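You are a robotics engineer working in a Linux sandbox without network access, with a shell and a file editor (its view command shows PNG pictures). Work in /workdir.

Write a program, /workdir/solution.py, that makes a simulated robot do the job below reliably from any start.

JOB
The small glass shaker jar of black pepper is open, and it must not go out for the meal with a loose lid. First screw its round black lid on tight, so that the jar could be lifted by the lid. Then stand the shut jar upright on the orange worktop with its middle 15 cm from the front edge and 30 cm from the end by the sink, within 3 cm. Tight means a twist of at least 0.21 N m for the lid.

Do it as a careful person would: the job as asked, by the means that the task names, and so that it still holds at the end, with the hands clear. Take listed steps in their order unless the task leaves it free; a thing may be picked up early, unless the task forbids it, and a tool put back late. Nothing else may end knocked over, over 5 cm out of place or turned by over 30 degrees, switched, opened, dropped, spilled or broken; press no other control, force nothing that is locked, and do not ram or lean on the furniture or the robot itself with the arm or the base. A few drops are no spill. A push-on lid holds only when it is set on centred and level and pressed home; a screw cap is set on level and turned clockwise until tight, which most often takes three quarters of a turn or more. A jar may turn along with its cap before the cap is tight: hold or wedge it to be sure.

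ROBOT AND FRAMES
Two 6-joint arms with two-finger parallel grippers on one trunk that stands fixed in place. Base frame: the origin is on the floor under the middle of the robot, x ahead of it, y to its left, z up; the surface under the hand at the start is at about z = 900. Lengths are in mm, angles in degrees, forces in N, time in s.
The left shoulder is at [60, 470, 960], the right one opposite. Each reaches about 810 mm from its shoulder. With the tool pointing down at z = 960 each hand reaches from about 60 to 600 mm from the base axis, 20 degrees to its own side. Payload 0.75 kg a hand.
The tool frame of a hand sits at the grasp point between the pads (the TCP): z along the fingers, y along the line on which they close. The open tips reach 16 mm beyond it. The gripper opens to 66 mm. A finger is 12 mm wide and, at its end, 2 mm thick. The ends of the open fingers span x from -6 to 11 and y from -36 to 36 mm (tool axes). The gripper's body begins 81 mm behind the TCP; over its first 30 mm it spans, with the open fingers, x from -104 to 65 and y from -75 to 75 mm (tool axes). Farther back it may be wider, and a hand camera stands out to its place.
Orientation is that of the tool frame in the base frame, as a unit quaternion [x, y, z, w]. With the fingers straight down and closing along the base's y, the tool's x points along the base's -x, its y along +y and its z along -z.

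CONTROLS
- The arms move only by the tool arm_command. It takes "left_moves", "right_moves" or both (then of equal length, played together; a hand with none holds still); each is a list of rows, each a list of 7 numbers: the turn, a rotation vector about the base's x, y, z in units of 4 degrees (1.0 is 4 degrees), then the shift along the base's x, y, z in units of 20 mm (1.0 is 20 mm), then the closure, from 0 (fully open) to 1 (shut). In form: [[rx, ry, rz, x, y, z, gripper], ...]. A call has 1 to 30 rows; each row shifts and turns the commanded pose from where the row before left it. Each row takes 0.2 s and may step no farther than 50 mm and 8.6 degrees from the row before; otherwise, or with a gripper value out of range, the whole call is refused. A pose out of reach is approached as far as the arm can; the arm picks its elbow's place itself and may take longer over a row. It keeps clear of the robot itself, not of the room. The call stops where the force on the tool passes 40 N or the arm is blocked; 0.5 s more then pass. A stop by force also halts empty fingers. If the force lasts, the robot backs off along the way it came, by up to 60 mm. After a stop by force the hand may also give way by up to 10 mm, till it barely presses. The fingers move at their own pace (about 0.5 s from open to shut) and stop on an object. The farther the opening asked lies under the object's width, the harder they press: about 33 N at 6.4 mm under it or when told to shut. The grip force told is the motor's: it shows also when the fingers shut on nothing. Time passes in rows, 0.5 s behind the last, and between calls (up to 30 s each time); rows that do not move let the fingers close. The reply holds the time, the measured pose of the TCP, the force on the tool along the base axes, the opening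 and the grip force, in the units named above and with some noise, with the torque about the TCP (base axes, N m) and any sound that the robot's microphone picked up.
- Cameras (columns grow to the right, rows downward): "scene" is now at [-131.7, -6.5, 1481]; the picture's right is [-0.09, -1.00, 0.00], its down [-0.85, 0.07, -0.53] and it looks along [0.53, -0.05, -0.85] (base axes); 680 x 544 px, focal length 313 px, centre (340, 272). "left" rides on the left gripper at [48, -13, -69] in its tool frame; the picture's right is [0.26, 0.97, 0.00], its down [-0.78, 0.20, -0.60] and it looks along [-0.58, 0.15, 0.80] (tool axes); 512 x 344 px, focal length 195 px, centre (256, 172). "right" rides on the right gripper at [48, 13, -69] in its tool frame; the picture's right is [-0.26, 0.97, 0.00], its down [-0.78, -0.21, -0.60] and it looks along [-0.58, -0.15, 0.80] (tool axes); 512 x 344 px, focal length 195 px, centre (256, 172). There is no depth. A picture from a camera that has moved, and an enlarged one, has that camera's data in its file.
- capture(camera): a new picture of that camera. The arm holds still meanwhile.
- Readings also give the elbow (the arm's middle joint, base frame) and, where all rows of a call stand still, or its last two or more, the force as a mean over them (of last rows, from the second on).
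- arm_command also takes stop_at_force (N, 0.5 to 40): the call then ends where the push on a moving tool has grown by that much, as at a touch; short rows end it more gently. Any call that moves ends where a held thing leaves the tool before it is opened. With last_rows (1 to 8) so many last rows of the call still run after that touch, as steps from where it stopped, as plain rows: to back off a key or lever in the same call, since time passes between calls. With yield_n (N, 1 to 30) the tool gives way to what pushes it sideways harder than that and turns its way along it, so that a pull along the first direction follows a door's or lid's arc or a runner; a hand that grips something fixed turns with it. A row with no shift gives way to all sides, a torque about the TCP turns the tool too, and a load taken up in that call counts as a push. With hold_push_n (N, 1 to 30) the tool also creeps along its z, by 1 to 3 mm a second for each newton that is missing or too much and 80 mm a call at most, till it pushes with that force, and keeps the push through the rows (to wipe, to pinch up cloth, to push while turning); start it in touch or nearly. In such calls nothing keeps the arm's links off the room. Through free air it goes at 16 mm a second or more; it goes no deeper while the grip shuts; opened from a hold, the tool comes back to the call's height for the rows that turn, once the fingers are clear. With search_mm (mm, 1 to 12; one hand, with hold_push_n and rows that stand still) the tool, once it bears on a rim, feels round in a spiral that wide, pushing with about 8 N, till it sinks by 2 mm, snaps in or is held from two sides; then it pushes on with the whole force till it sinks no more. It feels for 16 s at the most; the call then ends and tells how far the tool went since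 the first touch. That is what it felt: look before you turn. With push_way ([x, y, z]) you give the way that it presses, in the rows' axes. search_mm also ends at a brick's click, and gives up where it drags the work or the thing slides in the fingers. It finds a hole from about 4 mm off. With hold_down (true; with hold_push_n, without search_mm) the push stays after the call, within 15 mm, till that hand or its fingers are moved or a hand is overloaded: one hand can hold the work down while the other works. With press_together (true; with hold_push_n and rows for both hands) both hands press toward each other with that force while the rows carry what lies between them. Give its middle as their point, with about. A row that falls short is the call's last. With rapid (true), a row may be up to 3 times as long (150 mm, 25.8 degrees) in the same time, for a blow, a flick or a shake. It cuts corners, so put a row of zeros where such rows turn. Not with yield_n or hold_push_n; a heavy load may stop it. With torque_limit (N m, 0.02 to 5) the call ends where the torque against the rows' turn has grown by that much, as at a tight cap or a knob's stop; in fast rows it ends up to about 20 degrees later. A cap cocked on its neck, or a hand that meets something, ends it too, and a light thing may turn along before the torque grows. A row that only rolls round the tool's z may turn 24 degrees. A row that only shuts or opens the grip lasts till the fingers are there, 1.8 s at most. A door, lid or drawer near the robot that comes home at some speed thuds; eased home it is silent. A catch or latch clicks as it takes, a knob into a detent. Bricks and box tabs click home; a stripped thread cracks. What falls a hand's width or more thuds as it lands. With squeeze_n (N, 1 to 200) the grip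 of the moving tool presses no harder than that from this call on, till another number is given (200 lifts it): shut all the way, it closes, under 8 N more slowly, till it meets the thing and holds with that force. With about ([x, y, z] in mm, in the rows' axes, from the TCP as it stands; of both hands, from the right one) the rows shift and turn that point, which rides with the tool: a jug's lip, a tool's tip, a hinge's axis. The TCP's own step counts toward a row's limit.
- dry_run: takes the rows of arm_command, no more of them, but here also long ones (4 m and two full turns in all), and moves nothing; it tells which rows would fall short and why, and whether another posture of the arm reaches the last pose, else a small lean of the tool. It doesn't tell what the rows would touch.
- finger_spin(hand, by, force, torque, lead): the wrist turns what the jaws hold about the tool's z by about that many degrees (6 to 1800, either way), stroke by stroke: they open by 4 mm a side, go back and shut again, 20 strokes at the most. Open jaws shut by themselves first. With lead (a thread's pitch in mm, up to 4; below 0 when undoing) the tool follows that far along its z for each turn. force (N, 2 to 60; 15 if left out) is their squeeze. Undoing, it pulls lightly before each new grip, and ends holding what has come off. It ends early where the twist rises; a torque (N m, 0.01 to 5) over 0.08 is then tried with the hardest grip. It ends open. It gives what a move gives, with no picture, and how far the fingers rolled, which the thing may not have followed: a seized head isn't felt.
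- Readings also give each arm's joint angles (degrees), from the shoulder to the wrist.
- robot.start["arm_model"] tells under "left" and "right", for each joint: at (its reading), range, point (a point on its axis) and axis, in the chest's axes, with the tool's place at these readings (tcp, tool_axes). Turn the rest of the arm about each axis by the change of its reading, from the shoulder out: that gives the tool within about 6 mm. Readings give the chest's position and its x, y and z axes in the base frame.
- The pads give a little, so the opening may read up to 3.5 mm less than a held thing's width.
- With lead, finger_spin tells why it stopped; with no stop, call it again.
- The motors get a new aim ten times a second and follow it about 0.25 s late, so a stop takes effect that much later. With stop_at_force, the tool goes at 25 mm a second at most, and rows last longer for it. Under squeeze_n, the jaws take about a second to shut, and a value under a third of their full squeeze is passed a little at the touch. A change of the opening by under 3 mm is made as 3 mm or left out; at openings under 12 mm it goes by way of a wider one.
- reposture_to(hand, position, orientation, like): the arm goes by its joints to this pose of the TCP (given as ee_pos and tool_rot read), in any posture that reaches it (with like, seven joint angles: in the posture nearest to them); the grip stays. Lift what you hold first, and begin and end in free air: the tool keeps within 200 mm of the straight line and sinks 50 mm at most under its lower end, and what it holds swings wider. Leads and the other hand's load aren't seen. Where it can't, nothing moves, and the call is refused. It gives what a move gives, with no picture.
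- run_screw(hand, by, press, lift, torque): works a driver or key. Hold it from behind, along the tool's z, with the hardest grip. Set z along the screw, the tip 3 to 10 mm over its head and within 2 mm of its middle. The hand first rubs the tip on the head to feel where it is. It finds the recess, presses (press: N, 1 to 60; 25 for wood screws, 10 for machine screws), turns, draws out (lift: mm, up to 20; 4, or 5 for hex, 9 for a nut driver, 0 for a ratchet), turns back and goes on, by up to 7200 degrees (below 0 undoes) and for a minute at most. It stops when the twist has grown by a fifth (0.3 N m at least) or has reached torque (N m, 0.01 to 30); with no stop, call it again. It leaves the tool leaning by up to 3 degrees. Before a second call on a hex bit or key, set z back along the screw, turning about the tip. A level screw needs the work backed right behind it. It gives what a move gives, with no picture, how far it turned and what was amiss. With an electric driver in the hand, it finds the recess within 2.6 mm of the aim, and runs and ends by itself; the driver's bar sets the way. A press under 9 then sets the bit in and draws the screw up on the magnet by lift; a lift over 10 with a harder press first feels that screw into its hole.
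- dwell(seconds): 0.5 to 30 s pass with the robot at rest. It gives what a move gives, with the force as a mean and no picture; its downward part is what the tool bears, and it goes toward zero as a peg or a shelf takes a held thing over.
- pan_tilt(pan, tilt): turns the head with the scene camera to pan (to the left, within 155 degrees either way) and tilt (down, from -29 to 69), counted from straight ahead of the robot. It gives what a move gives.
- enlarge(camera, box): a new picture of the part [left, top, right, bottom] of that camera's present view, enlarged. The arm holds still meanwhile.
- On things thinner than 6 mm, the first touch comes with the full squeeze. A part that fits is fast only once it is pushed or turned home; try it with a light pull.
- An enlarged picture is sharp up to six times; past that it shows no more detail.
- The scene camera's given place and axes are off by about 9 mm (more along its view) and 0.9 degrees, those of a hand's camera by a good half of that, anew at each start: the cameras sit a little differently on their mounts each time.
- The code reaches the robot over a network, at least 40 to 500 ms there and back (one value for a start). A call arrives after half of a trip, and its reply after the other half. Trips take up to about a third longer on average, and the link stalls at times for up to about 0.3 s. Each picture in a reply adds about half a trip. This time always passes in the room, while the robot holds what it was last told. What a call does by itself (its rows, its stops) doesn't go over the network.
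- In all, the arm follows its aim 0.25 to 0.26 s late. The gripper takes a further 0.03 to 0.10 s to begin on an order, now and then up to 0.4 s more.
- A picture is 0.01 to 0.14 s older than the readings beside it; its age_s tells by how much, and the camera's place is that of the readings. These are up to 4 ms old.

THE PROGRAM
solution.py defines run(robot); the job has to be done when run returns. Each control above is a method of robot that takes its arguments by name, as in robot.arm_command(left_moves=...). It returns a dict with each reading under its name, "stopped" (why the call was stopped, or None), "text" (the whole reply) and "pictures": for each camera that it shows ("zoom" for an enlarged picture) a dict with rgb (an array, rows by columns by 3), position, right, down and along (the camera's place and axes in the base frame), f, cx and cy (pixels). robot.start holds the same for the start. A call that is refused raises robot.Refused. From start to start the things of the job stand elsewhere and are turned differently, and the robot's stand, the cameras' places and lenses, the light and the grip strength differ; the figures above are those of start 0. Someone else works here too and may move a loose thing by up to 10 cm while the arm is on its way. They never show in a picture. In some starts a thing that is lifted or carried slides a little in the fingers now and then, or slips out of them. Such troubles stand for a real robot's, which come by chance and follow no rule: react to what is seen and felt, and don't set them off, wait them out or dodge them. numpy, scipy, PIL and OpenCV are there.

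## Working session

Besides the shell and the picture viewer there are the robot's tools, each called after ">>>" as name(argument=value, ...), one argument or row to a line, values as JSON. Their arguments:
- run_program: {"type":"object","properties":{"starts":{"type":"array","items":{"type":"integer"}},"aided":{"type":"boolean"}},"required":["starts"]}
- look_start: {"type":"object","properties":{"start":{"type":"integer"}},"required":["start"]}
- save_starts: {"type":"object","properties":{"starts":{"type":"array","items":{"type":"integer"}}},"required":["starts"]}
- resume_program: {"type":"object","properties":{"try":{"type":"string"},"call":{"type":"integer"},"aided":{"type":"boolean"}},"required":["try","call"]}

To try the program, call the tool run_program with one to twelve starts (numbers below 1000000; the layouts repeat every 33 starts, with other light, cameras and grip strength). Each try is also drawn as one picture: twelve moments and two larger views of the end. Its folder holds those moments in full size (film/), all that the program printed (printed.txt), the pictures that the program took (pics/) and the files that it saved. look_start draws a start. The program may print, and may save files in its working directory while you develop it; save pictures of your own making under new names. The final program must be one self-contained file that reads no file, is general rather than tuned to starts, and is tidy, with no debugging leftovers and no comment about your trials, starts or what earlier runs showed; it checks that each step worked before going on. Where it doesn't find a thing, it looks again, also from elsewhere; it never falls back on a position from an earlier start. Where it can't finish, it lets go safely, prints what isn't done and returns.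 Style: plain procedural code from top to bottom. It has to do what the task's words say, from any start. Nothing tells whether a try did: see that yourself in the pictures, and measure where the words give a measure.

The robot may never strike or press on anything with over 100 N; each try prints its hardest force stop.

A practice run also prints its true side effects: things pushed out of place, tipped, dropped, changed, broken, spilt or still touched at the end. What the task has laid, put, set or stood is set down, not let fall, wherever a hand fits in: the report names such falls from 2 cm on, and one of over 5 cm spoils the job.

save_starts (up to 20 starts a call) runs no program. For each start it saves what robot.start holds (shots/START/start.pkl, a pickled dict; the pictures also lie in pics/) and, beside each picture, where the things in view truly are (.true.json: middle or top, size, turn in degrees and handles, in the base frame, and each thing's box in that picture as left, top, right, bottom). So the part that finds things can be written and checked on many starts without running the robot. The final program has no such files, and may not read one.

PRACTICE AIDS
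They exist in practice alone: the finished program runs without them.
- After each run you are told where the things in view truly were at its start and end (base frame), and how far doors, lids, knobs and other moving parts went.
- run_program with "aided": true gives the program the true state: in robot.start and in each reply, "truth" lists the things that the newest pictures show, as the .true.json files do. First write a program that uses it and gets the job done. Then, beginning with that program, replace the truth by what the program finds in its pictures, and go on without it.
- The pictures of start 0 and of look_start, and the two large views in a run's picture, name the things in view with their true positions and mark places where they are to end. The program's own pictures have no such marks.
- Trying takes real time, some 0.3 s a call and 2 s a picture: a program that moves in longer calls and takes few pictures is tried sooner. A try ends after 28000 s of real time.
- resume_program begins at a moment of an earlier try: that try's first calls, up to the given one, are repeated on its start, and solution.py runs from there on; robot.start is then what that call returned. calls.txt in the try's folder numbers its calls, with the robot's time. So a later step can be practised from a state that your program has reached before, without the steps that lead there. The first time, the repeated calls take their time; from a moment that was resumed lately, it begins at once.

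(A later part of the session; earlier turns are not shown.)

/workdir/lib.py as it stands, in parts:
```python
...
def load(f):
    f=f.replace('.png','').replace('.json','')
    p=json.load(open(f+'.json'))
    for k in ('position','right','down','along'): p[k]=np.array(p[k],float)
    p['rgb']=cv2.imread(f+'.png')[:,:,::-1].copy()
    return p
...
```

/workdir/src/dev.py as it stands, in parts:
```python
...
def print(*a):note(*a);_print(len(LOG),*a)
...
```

```bash
cd /workdir && cat t17.py; echo ------; cat t18.py; echo ------; cat lg.py; echo -----; cat dump.py; echo ----; cat lib.py; ls runs | tail -15; ls runs/026_start3; cat runs/026_start3/notes.txt | cut -c1-230
```

```text
from dump import *
import glob
for d in sorted(glob.glob('runs/02[56]_*')):
    run=d[5:];L,D=dumps(run);seen=set()
    for k,cams,args,res in D:
        if args[2]!=(0.7,6,6,0):continue
        T={}
        for n,_,r in L[:k]:T.update({t['name']:t for t in r.get('truth',[])})
        key=(tuple(T['lid']['centre']) if T['lid']['centre'][2]>950 else 0)
        if key in seen:continue
        seen.add(key)
        jar=flat(args[1])+TOP*UP
        o=[]
        for dx in (0,8):
            b,sb=fit_round(cams,JAR[:1],jar+[dx,0,0],(6,0,0,0))
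            l,sl=fit_round(cams,LID,b[:3]+(SEAT+2)*UP,(0.3,6,0,0))
            o.append(f'{(b[:2]-jar[:2]).round(1)} {sb:.2f} z {l[2]-900:.1f} {sl:.2f}')
        print(run,k,T['lid']['centre'][2]-909,' | '.join(o),[round(fit_round(cams,s,jar,(5,0,0,0))[1],2) for s in (JAR,CAPPED,SHUT)])
------
from lib import *
import core
from core import *
def plan(l,j):
    try:return plan_lid_grasp(l,j)
    except Trouble:return None
from collections import Counter
rng=np.random.default_rng(0);C=Counter()
for s in range(33):
    _,th=shot(s);c=np.append(corner(th),900.)
    jar=flat(th['spice jar']['centre'])+900*UP;lid=flat(th['lid']['centre'])+900*UP
    print(s,plan(lid,jar),int(span(flat(lid-SHOULDER['left']))),end='; ')
    for i in range(30):
        a=rng.uniform(0,6.28);d=rng.uniform(40,100)*np.array([np.cos(a),np.sin(a),0])
        l,j=(lid+d,jar) if i%2 else (lid,jar+d)
        if span(l-j)<55 or min(l[0],j[0])<c[0]+25:continue
        p=plan(l,j);C[p and p[0]]+=1
print(C)
_,th=shot(1);jar=flat(th['spice jar']['centre'])+900*UP;lid=flat(th['lid']['centre'])+900*UP
for pitch in (80,70,60,50,40):
    o=[]
    for swing in range(-60, 141, 10):
        axes = attitude("left", lid, pitch, swing)
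        points = lid + 12 * UP + (GRIPPER - PAD) @ axes.T - jar
        points = np.vstack([points - back * axes[:, 2] for back in (0, 30, 60)])
        room = np.maximum(np.linalg.norm(points[:, :2], axis=1) - 22, points[:, 2] - MOUTH).min()
        o.append(f"{room:.0f}{'*' if gets_to('left',lid+12*UP,axes) else '+' if reaches('left',lid+12*UP,axes) else ''}")
    print(pitch,*o)
------
import pickle,numpy as np,sys
from scipy.spatial.transform import Rotation as R
np.set_printoptions(precision=1,suppress=True,linewidth=250)
L,D=pickle.load(open(f'runs/{sys.argv[1]}/log.pkl','rb'));a=int(sys.argv[2]);b=int(sys.argv[3])
for i,(n,k,r) in list(enumerate(L,1))[a-1:b]:
    t={t['name']:t for t in r.get('truth',[])}
    tr=[(*map(int,t[x]['centre']),t[x]['tilt'],int(t[x]['yaw'])) for x in('lid','spice jar') if x in t]
    if n=='arm_command':
        h='left' if 'left_moves' in k else 'right';m=np.array(k[h+'_moves']);s=m.sum(0)
        print(i,h[0],len(m),s[3:6]*20,s[:3]*4,{x[:6]:y for x,y in k.items() if 'moves' not in x} or '',r[h+'_ee_pos'],np.array(r[h+'_joint angles'])[[0,1,3,4,5,6]],np.array(r[h+'_contact_force']).round(),r[h+'_torque'][2],r[h+'_finger_gap'],*tr,(r['stopped'] or '')[:90])
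    elif n!='dwell':print(i,n,k.get('camera',''),*tr)
-----
from lib import *
from core import *
import core,sys
def dumps(run):
    L,D=pickle.load(open(f'runs/{run}/log.pkl','rb'))
    out=[]
    for k,v in D.items():
        if len(v)==3: out.append((k[0],[dict(c,rgb=cv2.imdecode(c['rgb'],1)) for c in v[0]],v[1],v[2]))
    return L,out
def drawn(cam,sh,p,pts=None):
    im=cam['rgb'][:,:,::-1].copy()
    if pts is None:pts=placed(outline(cam,sh,p)[0],p)
    for u in project(cam,pts):cv2.circle(im,tuple(np.clip(u,-5000,5000).astype(int)),1,(0,255,0),-1)
    return im
if __name__=='__main__':
    ims=[];lab=[]
    for a in sys.argv[1:]:
        run,n=a.split(':');L,D=dumps(run)
        for n in n.split(','):
            n,_,j=n.partition('.')
            k,cams,args,res=[d for d in D if d[0]==int(n)][int(j or 0)]
            for c in cams:ims.append(drawn(c,args[0],res[0]));lab.append(f'{run}:{n}')
    mont(ims,'v/a.png',min(len(ims),3 if len(ims)!=4 else 2),0.9 if len(ims)<7 else 0.7,lab)
----
import pickle,json,glob,numpy as np,cv2,os
from scipy.spatial.transform import Rotation as Rot
from mont import mont
np.set_printoptions(precision=2,suppress=True,linewidth=170)
def shot(s):
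    st=pickle.load(open(f'shots/{s}/start.pkl','rb'))
    th={}
    for c in ['left','right','scene']:
        for t in json.load(open(f'shots/{s}/pics/000_{c}.true.json'))['things']: th[t['name']]=t
    return st,th
def load(f):
    f=f.replace('.png','').replace('.json','')
    p=json.load(open(f+'.json'))
    for k in ('position','right','down','along'): p[k]=np.array(p[k],float)
    p['rgb']=cv2.imread(f+'.png')[:,:,::-1].copy()
    return p
def proj(p,X):
    d=np.asarray(X,float)-p['position']
    z=d@p['along']
    return np.stack([p['cx']+p['f']*(d@p['right'])/z,p['cy']+p['f']*(d@p['down'])/z],-1)
def rect(p,x0,x1,y0,y1,step=1.,z=900):
    xs=np.arange(x1,x0,-step);ys=np.arange(y1,y0,-step)
    X=np.stack(np.broadcast_arrays(xs[:,None],ys[None,:],z),-1).astype(float)
    uv=proj(p,X).astype(np.float32)-0.5
    uv[(X-p['position'])@p['along']<1]=-10
    return cv2.remap(p['rgb'],uv[...,0],uv[...,1],cv2.INTER_LINEAR)
def corner(th):
    t=th['right end of the worktop']['top']; return np.array([t[0]-410,t[1]-330])
022_start30
023_start30
024_start30
025_start0
025_start21
025_start30
025_start9
026_start1
026_start12
026_start14
026_start16
026_start17
026_start3
026_start30
026_start9
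calls.txt
film
film.png
log.pkl
notes.txt
pics
printed.txt
solution.py
0 >> survey 
19 >> find  lid [LID] 0.70
21    fit_round [view0] LID [342.5 180.5 900. ] (5 0 0 0.03) -> ([339.7 179.2 900.    0.    0.    1. ] 0.97) [-2.8 -1.3  0. ] 0.993 [(330, 176, 909, 0, -90), (314, 250, 950, 0, 87)]
21    find  lid [LID] 0.70 -> [339.7 179.2 900.    0.    0.    1. ] 
21    survey  -> None 
21 GOAL [415.9  14.5 900. ] [57.3  0.3  0. ]
21 >> find  jar [JAR CAPPED SHUT] 0.45
23    fit_round [view0] JAR [330.7 256.6 900. ] (5 0 0 0.00) -> ([326.3 253.8 900.    0.    0.    1. ] 0.66) [-4.5 -2.8  0. ] 1.000 [(330, 176, 909, 0, -90), (314, 250, 950, 0, 87)]
23    fit_round [view0] CAPPED [330.7 256.6 900. ] (5 0 0 0.00) -> ([326.9 252.7 900.    0.    0.    1. ] 0.27) [-3.8 -3.9  0. ] 1.000 [(330, 176, 909, 0, -90), (314, 250, 950, 0, 87)]
23    fit_round [view0] SHUT [330.7 256.6 900. ] (5 0 0 0.00) -> ([323.6 250.5 900.    0.    0.    1. ] 0.37) [-7.1 -6.1  0. ] 1.000 [(330, 176, 909, 0, -90), (314, 250, 950, 0, 87)]
23    find  jar [JAR CAPPED SHUT] 0.45 -> [326.3 253.8 900.    0.    0.    1. ] 
24    fit_round [view0] LID [326.3 253.8 990.2] (0.70 6 6 0) -> ([326.3 253.6 980.8   5.    4.1   1. ] 0.46) [-0.  -0.2 -9.4] 1.000 [(330, 176, 909, 0, -90), (314, 250, 950, 0, 87)]
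24    lid_sits [view0] [326.3 253.8 900. ] -> False 
24 >> take_lid  [326.3 253.8 900. ]
24 >> find  lid [LID] 0.70
26    fit_round [view0] LID [342.7 181.6 900. ] (5 0 0 0.00) -> ([342.7 180.4 900.    0.    0.    1. ] 0.99) [ 0.  -1.3  0. ] 1.000 [(330, 176, 909, 0, -90), (314, 250, 950, 0, 87)]
26    find  lid [LID] 0.70 -> [342.7 180.4 900.    0.    0.    1. ] 
26    plan_lid_grasp [342.7 180.4 900. ] [326.3 253.8 900. ] -> (90 110) 
29    take_fix  left -> view598 ([ 389.5  239.3 1071.3] R[  0.6   2.8 -57.2] [15.7  6.2 -1. ] [ 3.2 -1.  -3. ])
32    take_fix  left -> view535 ([ 346.3  179.  1068. ] R[  0.1   1.7 -57.3] [ 0.5 -0.6 -0.8] [0.3 0.2 0.1])
33    fit_round [view535 view0] LID [342.7 180.4 900. ] (4 0 0 0) -> ([342.9 180.4 900.    0.    0.    1. ] 0.98) [ 0.1 -0.   0. ] 1.000 [(330, 176, 909, 0, -90), (314, 250, 950, 0, 87)]
37    take_fix  left -> view315 ([340.3 184.9 964.7] R[ -0.2   0.4 -57.3] [ 0.4 -0.2 -1.7] [0.1 0.2 0.1])
38    fit_round [view315 view0] LID [342.9 180.4 900. ] (4 0 0 0) -> ([342.8 180.3 900.    0.    0.    1. ] 0.99) [-0.  -0.1  0. ] 1.000 [(330, 176, 909, 0, -90), (314, 250, 950, 0, 87)]
42    set_grip  left 0 -> 37.80 
43    set_grip  left 0 -> 37.30 
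45    take_lid  [326.3 253.8 900. ] -> 90 
45 >> set_lid_on  [326.3 253.8 900. ] 90
49    take_fix  left -> view425 ([ 348.5  238.6 1051.2] R[  0.6   0.2 -57.3] [ 0.   0.1 -0.3] [-0.2 -0.3  0. ])
50    fit_round [view425 view0] JAR [326.3 253.8 900. ] (4 0 0 0) -> ([326.4 254.3 900.    0.    0.    1. ] 0.96) [0.1 0.5 0. ] 1.000 [(335, 235, 1044, 0, 166), (314, 250, 950, 0, 87)]
50    fit_round [view425 view0] LID [ 347.3  239.8 1034.9] (3 4 4 0) [ 0.2 -0.6] -> ([ 347.3  240.1 1034.6    0.6   -1.     1. ] 0.74) [ 0.   0.3 -0.3] 1.000 [(335, 235, 1044, 0, 166), (314, 250, 950, 0, 87)]
50    fit_round [view425 view0] LID [ 347.3  239.8 1025.9] (3 4 4 0) [ 0.2 -0.6] -> ([ 347.3  240.1 1034.6    0.6   -1.     1. ] 0.74) [0.  0.3 8.7] 1.000 [(335, 235, 1044, 0, 166), (314, 250, 950, 0, 87)]
50    fit_round [view425 view0] LID [ 347.3  239.8 1016.9] (3 4 4 0) [ 0.2 -0.6] -> ([ 347.3  240.1 1034.6    0.6   -1.     1. ] 0.74) [ 0.   0.3 17.7] 1.000 [(335, 235, 1044, 0, 166), (314, 250, 950, 0, 87)]
50    check_hold  left LID [view425 view0] R[  0.   -0.  -57.3] -> R[  0.   -0.  -57.3] 
53    take_fix  left -> view407 ([ 324.8  252.9 1032.6] R[  2.7  -2.  -57.2] [-0.3  0.4  0.1] [-0.1 -0.1 -0. ])
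54    fit_round [view407 view0] JAR [326.4 254.3 900. ] (4 0 0 0) -> ([327.  254.3 900.    0.    0.    1. ] 0.45) [0.6 0.  0. ] 1.000 [(311, 250, 1025, 3, 167), (314, 250, 950, 0, 87)]
54    fit_round [view407 view0] LID [ 324.3  253.7 1015.9] (3 4 4 0) [-2.  -2.7] -> ([ 324.4  253.7 1015.9   -1.9   -3.3    1. ] 0.64) [ 0.1 -0.1 -0. ] 1.000 [(311, 250, 1025, 3, 167), (314, 250, 950, 0, 87)]
54    fit_round [view407 view0] LID [ 324.3  253.7 1006.9] (3 4 4 0) [-2.  -2.7] -> ([ 324.4  253.6 1015.8   -2.1   -3.4    1. ] 0.63) [ 0.2 -0.1  8.9] 1.000 [(311, 250, 1025, 3, 167), (314, 250, 950, 0, 87)]
54    fit_round [view407 view0] LID [324.3 253.7 997.9] (3 4 4 0) [-2.  -2.7] -> ([ 326.2  253.6 1000.1   -1.4   -8.     1. ] 0.31) [ 1.9 -0.2  2.2] 1.000 [(311, 250, 1025, 3, 167), (314, 250, 950, 0, 87)]
54    check_hold  left LID [view407 view0] R[  0.   -0.  -57.3] -> R[  0.   -0.  -57.3] 
68    lower_lid  [ 326.4  254.3 1000. ] -> None [-0.5  0.2 -0.6]
69    set_grip  left 47 -> 47.20 
70    set_grip  left 66.00 -> 66.00 
72    set_lid_on  [326.3 253.8 900. ] 90 -> None 
72 >> find  jar [JAR CAPPED SHUT] 0.45
74    fit_round [view0] JAR [330.7 256.6 900. ] (5 0 0 0.00) -> ([334.  257.4 900.    0.    0.    1. ] 0.53) [3.3 0.7 0. ] 1.000 [(314, 250, 997, 0, 169), (314, 250, 950, 0, 88)]
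74    fit_round [view0] CAPPED [330.7 256.6 900. ] (5 0 0 0.00) -> ([326.5 254.4 900.    0.    0.    1. ] 0.72) [-4.2 -2.3  0. ] 1.000 [(314, 250, 997, 0, 169), (314, 250, 950, 0, 88)]
74    fit_round [view0] SHUT [330.7 256.6 900. ] (5 0 0 0.00) -> ([329.3 255.8 900.    0.    0.    1. ] 0.64) [-1.4 -0.8  0. ] 1.000 [(314, 250, 997, 0, 169), (314, 250, 950, 0, 88)]
74    find  jar [JAR CAPPED SHUT] 0.45 -> [326.5 254.4 900.    0.    0.    1. ] 
75    fit_round [view0] LID [326.5 254.4 990.2] (0.70 6 6 0) -> ([326.4 254.3 988.4   0.1  -0.1   1. ] 0.73) [-0.2 -0.  -1.8] 1.000 [(314, 250, 997, 0, 169), (314, 250, 950, 0, 88)]
75    lid_sits [view0] [326.5 254.4 900. ] -> True 
75 >> move_jar  [326.5 254.4 900. ] [324.8 204.  900. ]
78    take_fix  left -> view583 ([ 328.5  261.4 1075.8] R[  2.6  -1.  -57.2] [-0.3 -1.6  0.9] [ 0.1 -0.2 -0.4])
79    fit_round [view583 view0] CAPPED [326.5 254.4 900. ] (4 0 0 0) -> ([326.6 254.5 900.    0.    0.    1. ] 0.96) [0.  0.1 0. ] 1.000 [(314, 250, 997, 0, 169), (314, 250, 950, 0, 88)]
82    take_fix  left -> view525 ([ 326.9  253.7 1039.3] R[ -0.2  -0.4 -57.3] [-0.4 -0.1 -0.5] [0.1 0.1 0.1])
83    fit_round [view525 view0] CAPPED [326.6 254.5 900. ] (4 0 0 0) -> ([326.7 254.3 900.    0.    0.    1. ] 0.93) [ 0.2 -0.2  0. ] 1.000 [(314, 250, 997, 0, 169), (314, 250, 950, 0, 88)]
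88    set_grip  left 0 -> 42.50 
89    set_grip  left 0 -> 42.00 
89 >> carry_jar  left [324.8 204.  900. ] R[  0.   -0.  -57.3]
92    take_fix  left -> view132 ([328.4 252.4 959.3] R[ -0.4   0.6 -57.3] [ 0.5 -0.2  0.6] [-0.1 -0.   0. ])
93    fit_round [view132 view0] BODY [327.4 253.5 911.1] (3 4 4 0) [0.5 0.5] -> ([327.5 253.9 913.3  -0.1   1.2   1. ] 0.46) [0.  0.4 2.2] 1.000 [(316, 248, 1009, 1, 169), (315, 249, 962, 1, 88)]
93    fit_round [view132 view0] BODY [327.4 253.5 902.1] (3 4 4 0) [0.5 0.5] -> ([330.  253.1 904.    0.5   0.2   1. ] 0.37) [ 2.6 -0.4  1.9] 1.000 [(316, 248, 1009, 1, 169), (315, 249, 962, 1, 88)]
93    fit_round [view132 view0] BODY [327.4 253.5 893.1] (3 4 4 0) [0.5 0.5] -> ([330.9 253.6 894.8   0.9  -0.7   1. ] 0.24) [3.5 0.1 1.8] 1.000 [(316, 248, 1009, 1, 169), (315, 249, 962, 1, 88)]
93    check_hold  left BODY [view132 view0] R[  0.1   0.2 -57.3] -> R[  0.1   0.2 -57.3] 
96    take_fix  left -> view111 ([323.5 202.2 965.5] R[  0.6  -0.4 -57.3] [-0.3 -0.8  0.1] [ 0.  -0.2 -0.1])
97    fit_round [view111 view0] BODY [323.4 202.8 919.4] (3 4 4 0) [-0.4 -0.6] -> ([323.5 202.5 919.1  -1.4   0.2   1. ] 0.49) [ 0.1 -0.3 -0.3] 1.000 [(310, 199, 1015, 1, 163), (310, 199, 968, 1, 82)]
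97    fit_round [view111 view0] BODY [323.4 202.8 910.4] (3 4 4 0) [-0.4 -0.6] -> ([323.5 202.4 919.2  -1.7  -0.3   1. ] 0.47) [ 0.1 -0.3  8.8] 1.000 [(310, 199, 1015, 1, 163), (310, 199, 968, 1, 82)]
97    fit_round [view111 view0] BODY [323.4 202.8 901.4] (3 4 4 0) [-0.4 -0.6] -> ([326.  201.4 910.1  -0.6  -0.5   1. ] 0.37) [ 2.5 -1.4  8.7] 1.000 [(310, 199, 1015, 1, 163), (310, 199, 968, 1, 82)]
97    check_hold  left BODY [view111 view0] R[  0.   -0.  -57.3] -> R[  0.   -0.  -57.3] 
97    carry_jar  left [324.8 204.  900. ] R[  0.   -0.  -57.3] -> None 
112    touch_down  left -> None [327.5 198.6 901.2]
113    set_grip  left 47 -> 47.00 
114    set_grip  left 66.00 -> 66.00 
117    move_jar  [326.5 254.4 900. ] [324.8 204.  900. ] -> None 
117 >> find  jar [JAR CAPPED SHUT] 0.45
119    fit_round [view0] JAR [330.7 199.6 900. ] (5 0 0 0.00) -> ([333.9 201.7 900.    0.    0.    1. ] 0.41) [3.2 2.1 0. ] 1.000 [(313, 195, 997, 0, 164), (313, 195, 950, 0, 82)]
119    fit_round [view0] CAPPED [330.7 199.6 900. ] (5 0 0 0.00) -> ([326.5 199.5 900.    0.    0.    1. ] 0.80) [-4.3 -0.1  0. ] 1.000 [(313, 195, 997, 0, 164), (313, 195, 950, 0, 82)]
119    fit_round [view0] SHUT [330.7 199.6 900. ] (5 0 0 0.00) -> ([329.2 200.7 900.    0.    0.    1. ] 0.71) [-1.5  1.1  0. ] 1.000 [(313, 195, 997, 0, 164), (313, 195, 950, 0, 82)]
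119    find  jar [JAR CAPPED SHUT] 0.45 -> [326.5 199.5 900.    0.    0.    1. ] 
120    fit_round [view0] LID [326.5 199.5 990.2] (0.70 6 6 0) -> ([326.3 199.6 988.4  -0.1  -0.4   1. ] 0.76) [-0.1  0.1 -1.8] 1.000 [(313, 195, 997, 0, 164), (313, 195, 950, 0, 82)]
120    lid_sits [view0] [326.5 199.5 900. ] -> True 
120 >> hold_jar  [326.5 199.5 900. ]
123    take_fix  right -> view511 ([ 395.1 -115.5 1067.5] R[  7.7   6.1 -56.5] [15.9  5.7  0.5] [-1.7 -1.6  5. ])
126    take_fix  right -> view247 ([ 331.6   49.9 1066.8] R[ -2.6  41.1 -39.9] [0.5 0.9 2.1] [ 0.6 -0.2  0.1])
127    fit_round [view0] CAPPED [326.5 199.5 900. ] (4 0 0 0) -> ([326.5 199.5 900.    0.    0.    1. ] 0.77) [0. 0. 0.] 1.000 [(313, 195, 997, 0, 164), (313, 195, 950, 0, 82)]
130    take_fix  right -> view58 ([ 327.5  103.6 1011.1] R[-1.  56.9 -6.5] [-1.   0.8  0.5] [0.1 0.3 0.2])
131    fit_round [view0] CAPPED [326.5 199.5 900. ] (4 0 0 0) -> ([326.5 199.5 900.    0.    0.    1. ] 0.80) [ 0. -0.  0.] 1.000 [(313, 195, 997, 0, 164), (313, 195, 950, 0, 82)]
134    take_fix  right -> view50 ([327.9 145.7 975.9] R[-3.6 56.8 -6.5] [0.  1.4 1. ] [ 0.1 -0.1 -0. ])
135    fit_round [view0] CAPPED [326.5 199.5 900. ] (4 0 0 0) -> ([326.5 199.5 900.    0.    0.    1. ] 0.80) [-0.  0.  0.] 1.000 [(313, 195, 997, 0, 164), (313, 195, 950, 0, 82)]
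138    set_grip  right 0 -> 41.20 
139    set_grip  right 0 -> 41.00 
139    hold_jar  [326.5 199.5 900. ] -> None 
139 >> screw_lid 
142    take_fix  left -> view347 ([ 333.   202.4 1070.9] R[  1.8   2.1 -57.2] [ 0.5 -0.9  0.1] [0.2 0.2 0.2])
143    fit_round [view347 view0] LID [327.8 199.6 988.2] (3 2 0 0) -> ([327.9 199.8 988.3   0.    0.    1. ] 0.63) [0.1 0.3 0.1] 1.000 [(315, 196, 998, 0, 163), (315, 196, 950, 0, 82)]
147    set_grip  left 0 -> 38.50 
148    set_grip  left 0 -> 37.80 
160    turn_lid  [0.06 0.06 0.12 0.08 0.03 0.07 0.12 0.08 0.06 0.05 0.09 0.08] -> False 
161    set_grip  left 47 -> 46.80 
162    set_grip  left 66.00 -> 65.70 
167    take_fix  left -> view288 ([ 326.8  201.8 1085.4] R[ -2.9   2.6 -57.2] [ 0.2 -0.  -0.6] [0.1 0.2 0.3])
168    fit_round [view288 view0] LID [329.8 199.8 988.1] (3 2 0 0) -> ([329.8 199.7 986.4   0.    0.    1. ] 0.56) [-0.  -0.1 -1.7] 1.000 [(317, 195, 996, 0, -14), (317, 195, 950, 0, 82)]
174    set_grip  left 0 -> 38.30 
175    set_grip  left 0 -> 37.70 
185    turn_lid  [0.06 0.06 0.12 0.08 0.03 0.07 0.12 0.08 0.06 0.05 0.09 0.08 0.05 0.08 0.05 0.05 0.04 0.29 0.34 0.38 0.49 0.59] -> True 
186    set_grip  left 47 -> 46.80 
187    set_grip  left 66.00 -> 65.70 
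190    screw_lid  -> None 
191    set_grip  right 47 -> 47.00 
192    set_grip  right 66.00 -> 66.00 
195 >> find  jar [JAR CAPPED SHUT] 0.45
197    fit_round [view0] JAR [333.7 202.6 900. ] (5 0 0 0.00) -> ([334.2 201.1 900.    0.    0.    1. ] 0.48) [ 0.5 -1.5  0. ] 1.000 [(317, 195, 994, 0, -121), (317, 195, 950, 0, 82)]
197    fit_round [view0] CAPPED [333.7 202.6 900. ] (5 0 0 0.00) -> ([327.  198.6 900.    0.    0.    1. ] 0.67) [-6.7 -4.1  0. ] 1.000 [(317, 195, 994, 0, -121), (317, 195, 950, 0, 82)]
197    fit_round [view0] SHUT [333.7 202.6 900. ] (5 0 0 0.00) -> ([329.6 199.8 900.    0.    0.    1. ] 0.80) [-4.2 -2.9  0. ] 1.000 [(317, 195, 994, 0, -121), (317, 195, 950, 0, 82)]
197    find  jar [JAR CAPPED SHUT] 0.45 -> [329.6 199.8 900.    0.    0.    1. ] 
198    fit_round [view0] LID [329.6 199.8 990.2] (0.70 6 6 0) -> ([328.4 199.4 986.8   2.1  -4.1   1. ] 0.73) [-1.2 -0.4 -3.4] 1.000 [(317, 195, 994, 0, -121), (317, 195, 950, 0, 82)]
198    lid_sits [view0] [329.6 199.8 900. ] -> True 
198 >> move_jar  [329.6 199.8 900. ] [415.9  14.5 900. ]
201    take_fix  left -> view567 ([ 320.1  215.2 1076. ] R[ 17.3 -14.4 -52.7] [-0.5 -0.8 -0.3] [-0.   0.1 -0.1])
202    fit_round [view567 view0] SHUT [329.6 199.8 900. ] (4 0 0 0) -> ([329.8 199.6 900.    0.    0.    1. ] 0.88) [ 0.2 -0.1  0. ] 1.000 [(317, 195, 994, 0, -121), (317, 195, 950, 0, 82)]
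205    take_fix  left -> view417 ([ 307.8  221.6 1032.8] R[ 13.4 -14.3 -53.8] [-0.3  0.2 -0.5] [-0.1 -0.1 -0.1])
206    fit_round [view417 view0] SHUT [329.8 199.6 900. ] (4 0 0 0) -> ([329.8 199.7 900.    0.    0.    1. ] 0.87) [0.  0.1 0. ] 1.000 [(317, 195, 994, 0, -121), (317, 195, 950, 0, 82)]
210    set_grip  left 0 -> 42.50 
211    set_grip  left 0 -> 42.00 
211 >> carry_jar  left [415.9  14.5 900. ] R[ 12.1 -15.4 -53.8]
214    take_fix  left -> view127 ([330.1 199.8 955.9] R[ 13.7 -12.8 -54.2] [ 0.6 -0.4  0.7] [-0.1 -0.   0. ])
215    fit_round [view127 view0] BODY [330.  200.5 909.8] (3 4 4 0) [0.8 0.6] -> ([330.8 200.6 909.9   0.3   0.5   1. ] 0.54) [0.8 0.2 0.1] 1.000 [(318, 195, 1005, 1, -121), (317, 196, 960, 1, 82)]
215    fit_round [view127 view0] BODY [330.  200.5 900.8] (3 4 4 0) [0.8 0.6] -> ([336.1 197.6 900.3  -0.5  -3.4   1. ] 0.52) [ 6.1 -2.8 -0.5] 1.000 [(318, 195, 1005, 1, -121), (317, 196, 960, 1, 82)]
215    fit_round [view127 view0] BODY [330.  200.5 891.8] (3 4 4 0) [0.8 0.6] -> ([330.8 200.9 897.4   0.7   0.7   1. ] 0.33) [0.8 0.4 5.6] 1.000 [(318, 195, 1005, 1, -121), (317, 196, 960, 1, 82)]
215    check_hold  left BODY [view127 view0] R[ 14.2 -13.6 -53.8] -> R[ 14.2 -13.6 -53.8] 
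218    take_fix  left -> view195 ([356.8 136.8 963.6] R[ 13.9 -14.5 -53.6] [-0.1 -0.7  0.2] [-0.  0. -0.])
219    fit_round [view195 view0] BODY [358.2 136.6 917.6] (3 4 4 0) [-0.4 -0.4] -> ([357.6 137.3 917.7   2.4   3.2   1. ] 0.57) [-0.6  0.7  0.1] 1.000 [(343, 133, 1012, 1, -123), (343, 133, 968, 1, 80)]
219    fit_round [view195 view0] BODY [358.2 136.6 908.6] (3 4 4 0) [-0.4 -0.4] -> ([358.6 137.1 917.8   1.2  -0.5   1. ] 0.50) [0.4 0.5 9.2] 1.000 [(343, 133, 1012, 1, -123), (343, 133, 968, 1, 80)]
219    fit_round [view195 view0] BODY [358.2 136.6 899.6] (3 4 4 0) [-0.4 -0.4] -> ([358.7 135.9 903.9  -1.6  -0.6   1. ] 0.32) [ 0.5 -0.7  4.3] 1.000 [(343, 133, 1012, 1, -123), (343, 133, 968, 1, 80)]
219    check_hold  left BODY [view195 view0] R[ 13.5 -14.2 -53.8] -> R[ 16.3 -17.3 -52.1] 
222    take_fix  left -> view188 ([386.9  74.8 957.8] R[ 12.7 -15.  -53.8] [ 0.1 -0.7  0.2] [-0.1 -0.   0.1])
223    fit_round [view188 view0] BODY [387.3  75.5 911.9] (3 4 4 0) [-0.1  0.1] -> ([388.5  74.6 912.5  -1.4  -1.8   1. ] 0.49) [ 1.1 -0.9  0.5] 1.000 [(373, 70, 1007, 0, -126), (373, 70, 962, 0, 77)]
223    fit_round [view188 view0] BODY [387.3  75.5 902.9] (3 4 4 0) [-0.1  0.1] -> ([389.3  73.5 903.6  -2.8  -2.9   1. ] 0.48) [ 2.  -1.9  0.6] 1.000 [(373, 70, 1007, 0, -126), (373, 70, 962, 0, 77)]
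223    fit_round [view188 view0] BODY [387.3  75.5 893.9] (3 4 4 0) [-0.1  0.1] -> ([388.8  74.2 898.5  -1.4  -1.7   1. ] 0.30) [ 1.5 -1.3  4.6] 1.000 [(373, 70, 1007, 0, -126), (373, 70, 962, 0, 77)]
223    check_hold  left BODY [view188 view0] R[ 12.8 -14.9 -53.8] -> R[ 12.8 -14.9 -53.8] 
226    take_fix  left -> view183 ([415.4  14.9 959.2] R[ 12.3 -15.3 -53.8] [ 0.2 -0.6  0.7] [ 0.1  0.1 -0.2])
227    fit_round [view183 view0] BODY [417.   14.6 913.9] (3 4 4 0) [ 0.  -0.1] -> ([416.6  15.  913.3   1.2   0.1   1. ] 0.53) [-0.4  0.4 -0.6] 1.000 [(401, 10, 1008, 0, -128), (401, 10, 964, 0, 75)]
227    fit_round [view183 view0] BODY [417.   14.6 904.9] (3 4 4 0) [ 0.  -0.1] -> ([416.6  15.  913.2   1.2   0.2   1. ] 0.56) [-0.4  0.3  8.4] 1.000 [(401, 10, 1008, 0, -128), (401, 10, 964, 0, 75)]
227    fit_round [view183 view0] BODY [417.   14.6 895.9] (3 4 4 0) [ 0.  -0.1] -> ([418.3  12.5 901.8  -0.8  -1.    1. ] 0.27) [ 1.3 -2.1  5.9] 1.000 [(401, 10, 1008, 0, -128), (401, 10, 964, 0, 75)]
227    check_hold  left BODY [view183 view0] R[ 12.1 -15.4 -53.8] -> R[ 12.1 -15.4 -53.8] 
227    carry_jar  left [415.9  14.5 900. ] R[ 12.1 -15.4 -53.8] -> None 
240    touch_down  left -> None [418.6  10.7 900. ]
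241    set_grip  left 47 -> 47.00 
242    set_grip  left 66.00 -> 66.00 
245    move_jar  [329.6 199.8 900. ] [415.9  14.5 900. ] -> None 
245 >> find  jar [JAR CAPPED SHUT] 0.45
247    fit_round [view0] JAR [423.7  10.6 900. ] (5 0 0 0.00) -> ([421.6  11.1 900.    0.    0.    1. ] 0.46) [-2.1  0.5  0. ] 1.000 [(403, 7, 994, 0, -128), (403, 7, 950, 0, 75)]
247    fit_round [view0] CAPPED [423.7  10.6 900. ] (5 0 0 0.00) -> ([413.4  11.6 900.    0.    0.    1. ] 0.79) [-10.3   1.    0. ] 1.000 [(403, 7, 994, 0, -128), (403, 7, 950, 0, 75)]
247    fit_round [view0] SHUT [423.7  10.6 900. ] (5 0 0 0.00) -> ([416.6  11.6 900.    0.    0.    1. ] 0.84) [-7.2  1.   0. ] 1.000 [(403, 7, 994, 0, -128), (403, 7, 950, 0, 75)]
247    find  jar [JAR CAPPED SHUT] 0.45 -> [416.6  11.6 900.    0.    0.    1. ] 
248    fit_round [view0] LID [416.6  11.6 990.2] (0.70 6 6 0) -> ([413.7  11.6 988.1  -0.1  -6.    1. ] 0.76) [-2.9 -0.  -2.1] 1.000 [(403, 7, 994, 0, -128), (403, 7, 950, 0, 75)]
248    lid_sits [view0] [416.6  11.6 900. ] -> True 
248 Done: the lid is tight and the jar stands at its place.
```

View /workdir/start0/pics/000_scene.png

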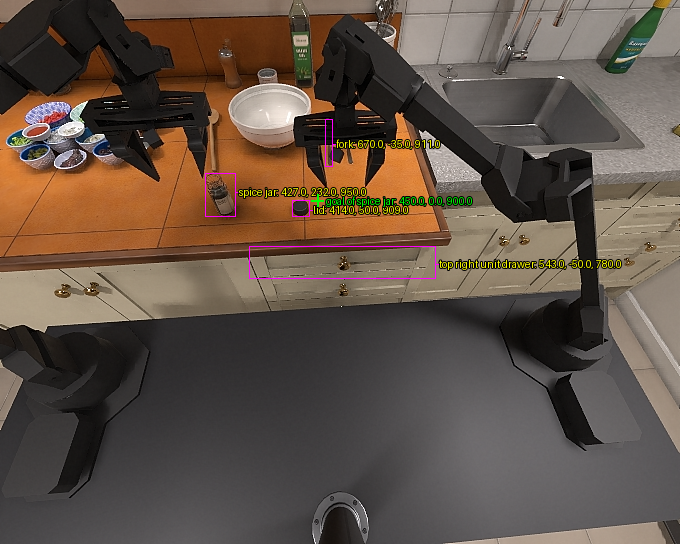

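```bash
cd /workdir && python3 - <<'E'
import pickle
st=pickle.load(open('shots/0/start.pkl','rb'))
print(st['arm_model']['left']['range'], st['arm_model']['left']['at'])
E
for s in 12 30 9 14; do grep -n "hold_jar" runs/026_start$s/notes.txt | head -2; done
```

```text
[[-175.0, 175.0], [-104.0, 70.0], [0.0, 0.0], [2.0, 178.0], [-175.0, 175.0], [-105.0, 126.0], [-175.0, 175.0]] [48.9, -2.04, 0.0, 75.46, 0.18, 107.19, 48.82]
51:86 >> hold_jar  [429.  177.4 900. ]
61:106    hold_jar  [429.  177.4 900. ] -> None 
51:78 >> hold_jar  [339.4  69.9 900. ]
61:105    hold_jar  [339.4  69.9 900. ] -> None 
81:138 >> hold_jar  [415.4 158.9 900. ]
91:157    hold_jar  [415.4 158.9 900. ] -> None 
88:140 >> hold_jar  [411.3 152.7 900. ]
98:164    hold_jar  [411.3 152.7 900. ] -> None 
```

```bash
cd /workdir && for s in 12 30 9; do a=$(grep "hold_jar" runs/026_start$s/notes.txt | head -1 | cut -d' ' -f1); b=$(grep "hold_jar" runs/026_start$s/notes.txt | head -2 | tail -1| cut -d' ' -f1); python3 lg.py 026_start$s $((a+6)) $b | cut -c1-260; echo; done
```

```text
92 capture right (425, 175, 997, 0, -143) (425, 175, 950, 0, -64)
93 enlarge scene (425, 175, 997, 0, -143) (425, 175, 950, 0, -64)
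94 r 6 [  3.8  52.8 -61.3] [38.4 -2.3 -3.7]  [421.2, 73.2, 1007.4] [  44.6   35.7   80.3  105.3   43.8 -119.9] [4. 4. 5.] -0.35 65.9 (425, 175, 997, 0, -143) (425, 175, 950, 0, -64) 
96 capture right (425, 175, 997, 0, -143) (425, 175, 950, 0, -64)
97 enlarge scene (425, 175, 997, 0, -143) (425, 175, 950, 0, -64)
98 r 4 [ -4.9  52.2 -23.2] [ 2.2 -1.5  0.9]  [413.3, 123.1, 978.1] [  48.7   45.1   70.3  109.5   42.  -122.5] [-14. -19.   3.] 0.43 65.9 (425, 175, 997, 0, -143) (425, 175, 950, 0, -64) 
99 r 1 [ 9.5 -4.1  0.1] [-0.1 -0.4 -1.1]  [420.4, 120.6, 976.5] [  48.2   45.3   69.9  109.1   41.5 -122.4] [-11. -14.   2.] 0.41 65.9 (425, 175, 997, 0, -143) (425, 175, 950, 0, -64) 
101 capture right (425, 175, 997, 0, -143) (425, 175, 950, 0, -64)
102 enlarge scene (425, 175, 997, 0, -143) (425, 175, 950, 0, -64)
103 r 4 [-1.3 55.8 -9.2] [0.4 0.5 0.4]  [422.5, 173.0, 969.4] [  51.6   55.6   51.6  102.7   36.5 -112. ] [-17. -22.   3.] 0.32 65.9 (425, 175, 997, 0, -143) (425, 175, 950, 0, -64) 
104 r 1 [ 2.4  0.4 -3. ] [-0.4 -0.3 -0.1]  [423.1, 174.5, 966.4] [  51.6   56.3   50.4  101.3   36.4 -110.8] [-17. -24.   4.] 0.42 65.9 (425, 175, 997, 0, -143) (425, 175, 950, 0, -64) 
105 r 3 [0. 0. 0.] [0. 0. 0.] {'squeez': 10} [424.6, 175.4, 966.8] [  51.6   56.5   50.   101.    36.  -110.4] [-15. -19.   5.] -0.01 40.7 (426, 175, 998, 0, -143) (425, 175, 950, 0, -64) 
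106 r 3 [0. 0. 0.] [0. 0. 0.] {'squeez': 200} [424.6, 175.5, 966.8] [  51.6   56.5   49.9  101.    36.  -110.3] [-15. -19.   4.] -0.01 40.3 (426, 175, 998, 0, -143) (426, 175, 950, 0, -64) 

84 capture right (357, 71, 997, 0, -81) (357, 71, 950, 0, -38)
85 enlarge scene (357, 71, 997, 0, -81) (357, 71, 950, 0, -38)
86 r 6 [ -0.1  44.8 -56.6] [38.6 -1.7 -1.7]  [348.9, -33.4, 1019.1] [  40.5   14.8  114.1  113.8   52.1 -138.1] [2. 2. 7.] -0.23 65.9 (357, 71, 997, 0, -81) (357, 71, 950, 0, -38) 
87 r 2 [-11.2  10.7 -18. ] [-0.8  1.6  2. ]  [337.2, -22.7, 999.9] [  42.3   17.5  114.2  115.2   52.9 -139.2] [-1. -1.  6.] -0.03 65.9 (357, 71, 997, 0, -81) (357, 71, 950, 0, -38) 
89 capture right (357, 71, 997, 0, -81) (357, 71, 950, 0, -38)
90 enlarge scene (357, 71, 997, 0, -81) (357, 71, 950, 0, -38)
91 r 4 [ 10.2  43.  -28.1] [-0.4 -0.8 -0.9]  [345.6, 19.4, 966.3] [  46.    26.4  106.7  119.5   50.6 -142.1] [ -9. -12.   3.] 0.41 65.9 (357, 71, 997, 0, -81) (357, 71, 950, 0, -38) 
92 r 1 [-4.5 -2.9  8.6] [ 0.3 -0.8 -0.2]  [344.0, 19.0, 961.4] [  46.3   26.6  107.2  120.3   50.1 -143. ] [12. 10. -7.] 0.36 65.9 (357, 71, 997, 0, -81) (357, 71, 950, 0, -38) 
93 r 1 [ 0.7  2.  12.9] [ 1.3 -0.8  0.8]  [341.6, 19.4, 966.9] [  46.4   25.9  107.2  119.6   50.4 -142.4] [-2. -1. -8.] -0.32 65.9 (357, 71, 997, 0, -81) (357, 71, 950, 0, -38) 
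95 capture right (357, 71, 997, 0, -81) (357, 71, 950, 0, -38)
96 enlarge scene (357, 71, 997, 0, -81) (357, 71, 950, 0, -38)
97 r 4 [  5.7  51.7 -21.6] [-1.1  0.7 -1. ]  [347.5, 70.0, 965.4] [  50.6   32.1   96.8  122.    45.5 -141.4] [ -8. -13.   4.] 0.37 65.9 (357, 71, 997, 0, -81) (357, 71, 950, 0, -38) 
98 r 1 [-1.6  1.2 -6.8] [-0.6  0.2  0.2]  [347.0, 72.6, 958.7] [  50.8   33.    96.3  121.9   45.2 -141.4] [-11. -14.   3.] 0.07 65.9 (357, 71, 997, 0, -81) (357, 71, 950, 0, -38) 
99 r 1 [-3.2 -4.1  8.5] [ 0.7 -0.1  0.3]  [346.3, 71.6, 956.0] [  50.8   33.    96.6  121.9   45.2 -141.2] [ 9. 11. -2.] -0.22 65.9 (357, 71, 997, 0, -81) (357, 71, 950, 0, -38) 
100 r 1 [ 0.1 -0.7  2.8] [ 0.2 -0.5  0.1]  [345.0, 70.8, 955.3] [  50.8   33.    96.8  121.9   45.5 -141.7] [10. 12. -4.] -0.41 65.9 (357, 71, 997, 0, -81) (357, 71, 950, 0, -38) 
101 r 1 [3.8 2.6 8.9] [ 1.   0.1 -0.6]  [346.1, 70.9, 955.0] [  50.8   33.    96.8  122.1   45.2 -141.2] [-1. -2. -9.] 0.12 65.9 (357, 71, 997, 0, -81) (357, 71, 950, 0, -38) 
102 r 1 [-1.   0.1  3.5] [ 0.2 -1.1  0.6]  [344.8, 71.1, 956.8] [  50.8   32.9   96.8  122.    45.7 -141.6] [-0.  2. -7.] -0.4 65.9 (357, 71, 997, 0, -81) (357, 71, 950, 0, -38) 
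103 r 1 [ 2.4 -0.2  0.7] [-0.3  0.3 -0.6]  [345.8, 71.5, 958.0] [  50.7   32.9   96.5  121.5   45.5 -141.1] [-2. -1. -9.] 0.25 65.9 (357, 71, 997, 0, -81) (357, 71, 950, 0, -38) 
104 r 3 [0. 0. 0.] [0. 0. 0.] {'squeez': 10} [348.2, 71.7, 961.3] [  50.7   32.6   96.2  121.4   45.  -141. ] [ 2.  2. -0.] 0.02 41.4 (359, 71, 999, 1, -81) (359, 71, 951, 1, -38) 
105 r 3 [0. 0. 0.] [0. 0. 0.] {'squeez': 200} [348.3, 71.8, 961.7] [  50.7   32.6   96.2  121.4   45.  -141. ] [ 2.  3. -2.] -0.02 40.9 (359, 71, 999, 1, -81) (359, 71, 952, 1, -38) 

144 capture right (419, 169, 997, 0, -78) (419, 169, 950, 0, 66)
145 enlarge scene (419, 169, 997, 0, -78) (419, 169, 950, 0, 66)
146 r 6 [  7.7  46.9 -54.2] [38.3 -2.8 -5. ]  [418.2, 67.4, 1019.5] [  44.4   34.3   83.2  111.7   46.1 -124.5] [2. 2. 5.] -0.23 66.1 (419, 169, 997, 0, -78) (419, 169, 950, 0, 66) 
148 capture right (419, 169, 997, 0, -78) (419, 169, 950, 0, 66)
149 enlarge scene (419, 169, 997, 0, -78) (419, 169, 950, 0, 66)
150 r 4 [  9.7  41.2 -28.3] [-0.5 -0.4 -1.7]  [425.4, 106.0, 984.9] [  47.3   42.7   74.6  114.8   42.3 -125.8] [-14. -17.   3.] 0.27 66.1 (419, 169, 997, 0, -78) (419, 169, 950, 0, 66) 
152 capture right (419, 169, 997, 0, -78) (419, 169, 950, 0, 66)
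153 enlarge scene (419, 169, 997, 0, -78) (419, 169, 950, 0, 66)
154 r 4 [  3.5  54.2 -11.3] [-0.8  0.1 -0.4]  [429.8, 160.1, 973.1] [  50.9   52.6   57.1  108.1   35.4 -115.8] [-15. -21.   4.] 0.21 66.1 (419, 169, 997, 0, -78) (419, 169, 950, 0, 66) 
155 r 1 [-1.7  0.1  4.9] [ 1.  -0.1  0.5]  [428.3, 161.8, 975.8] [  51.    52.7   56.8  109.    35.9 -116.7] [-6. -8.  3.] -0.26 66.1 (419, 169, 997, 0, -78) (419, 169, 950, 0, 66) 
156 r 3 [0. 0. 0.] [0. 0. 0.] {'squeez': 10} [428.2, 161.9, 975.7] [  51.    52.8   56.7  108.9   35.9 -116.4] [-6. -8.  4.] 0.19 41.2 (419, 169, 998, 0, -78) (419, 169, 950, 0, 66) 
157 r 3 [0. 0. 0.] [0. 0. 0.] {'squeez': 200} [428.2, 162.0, 975.7] [  51.    52.8   56.7  108.9   35.9 -116.4] [-5. -7.  4.] 0.13 41.0 (419, 169, 998, 0, -78) (419, 169, 950, 0, 66) 
```

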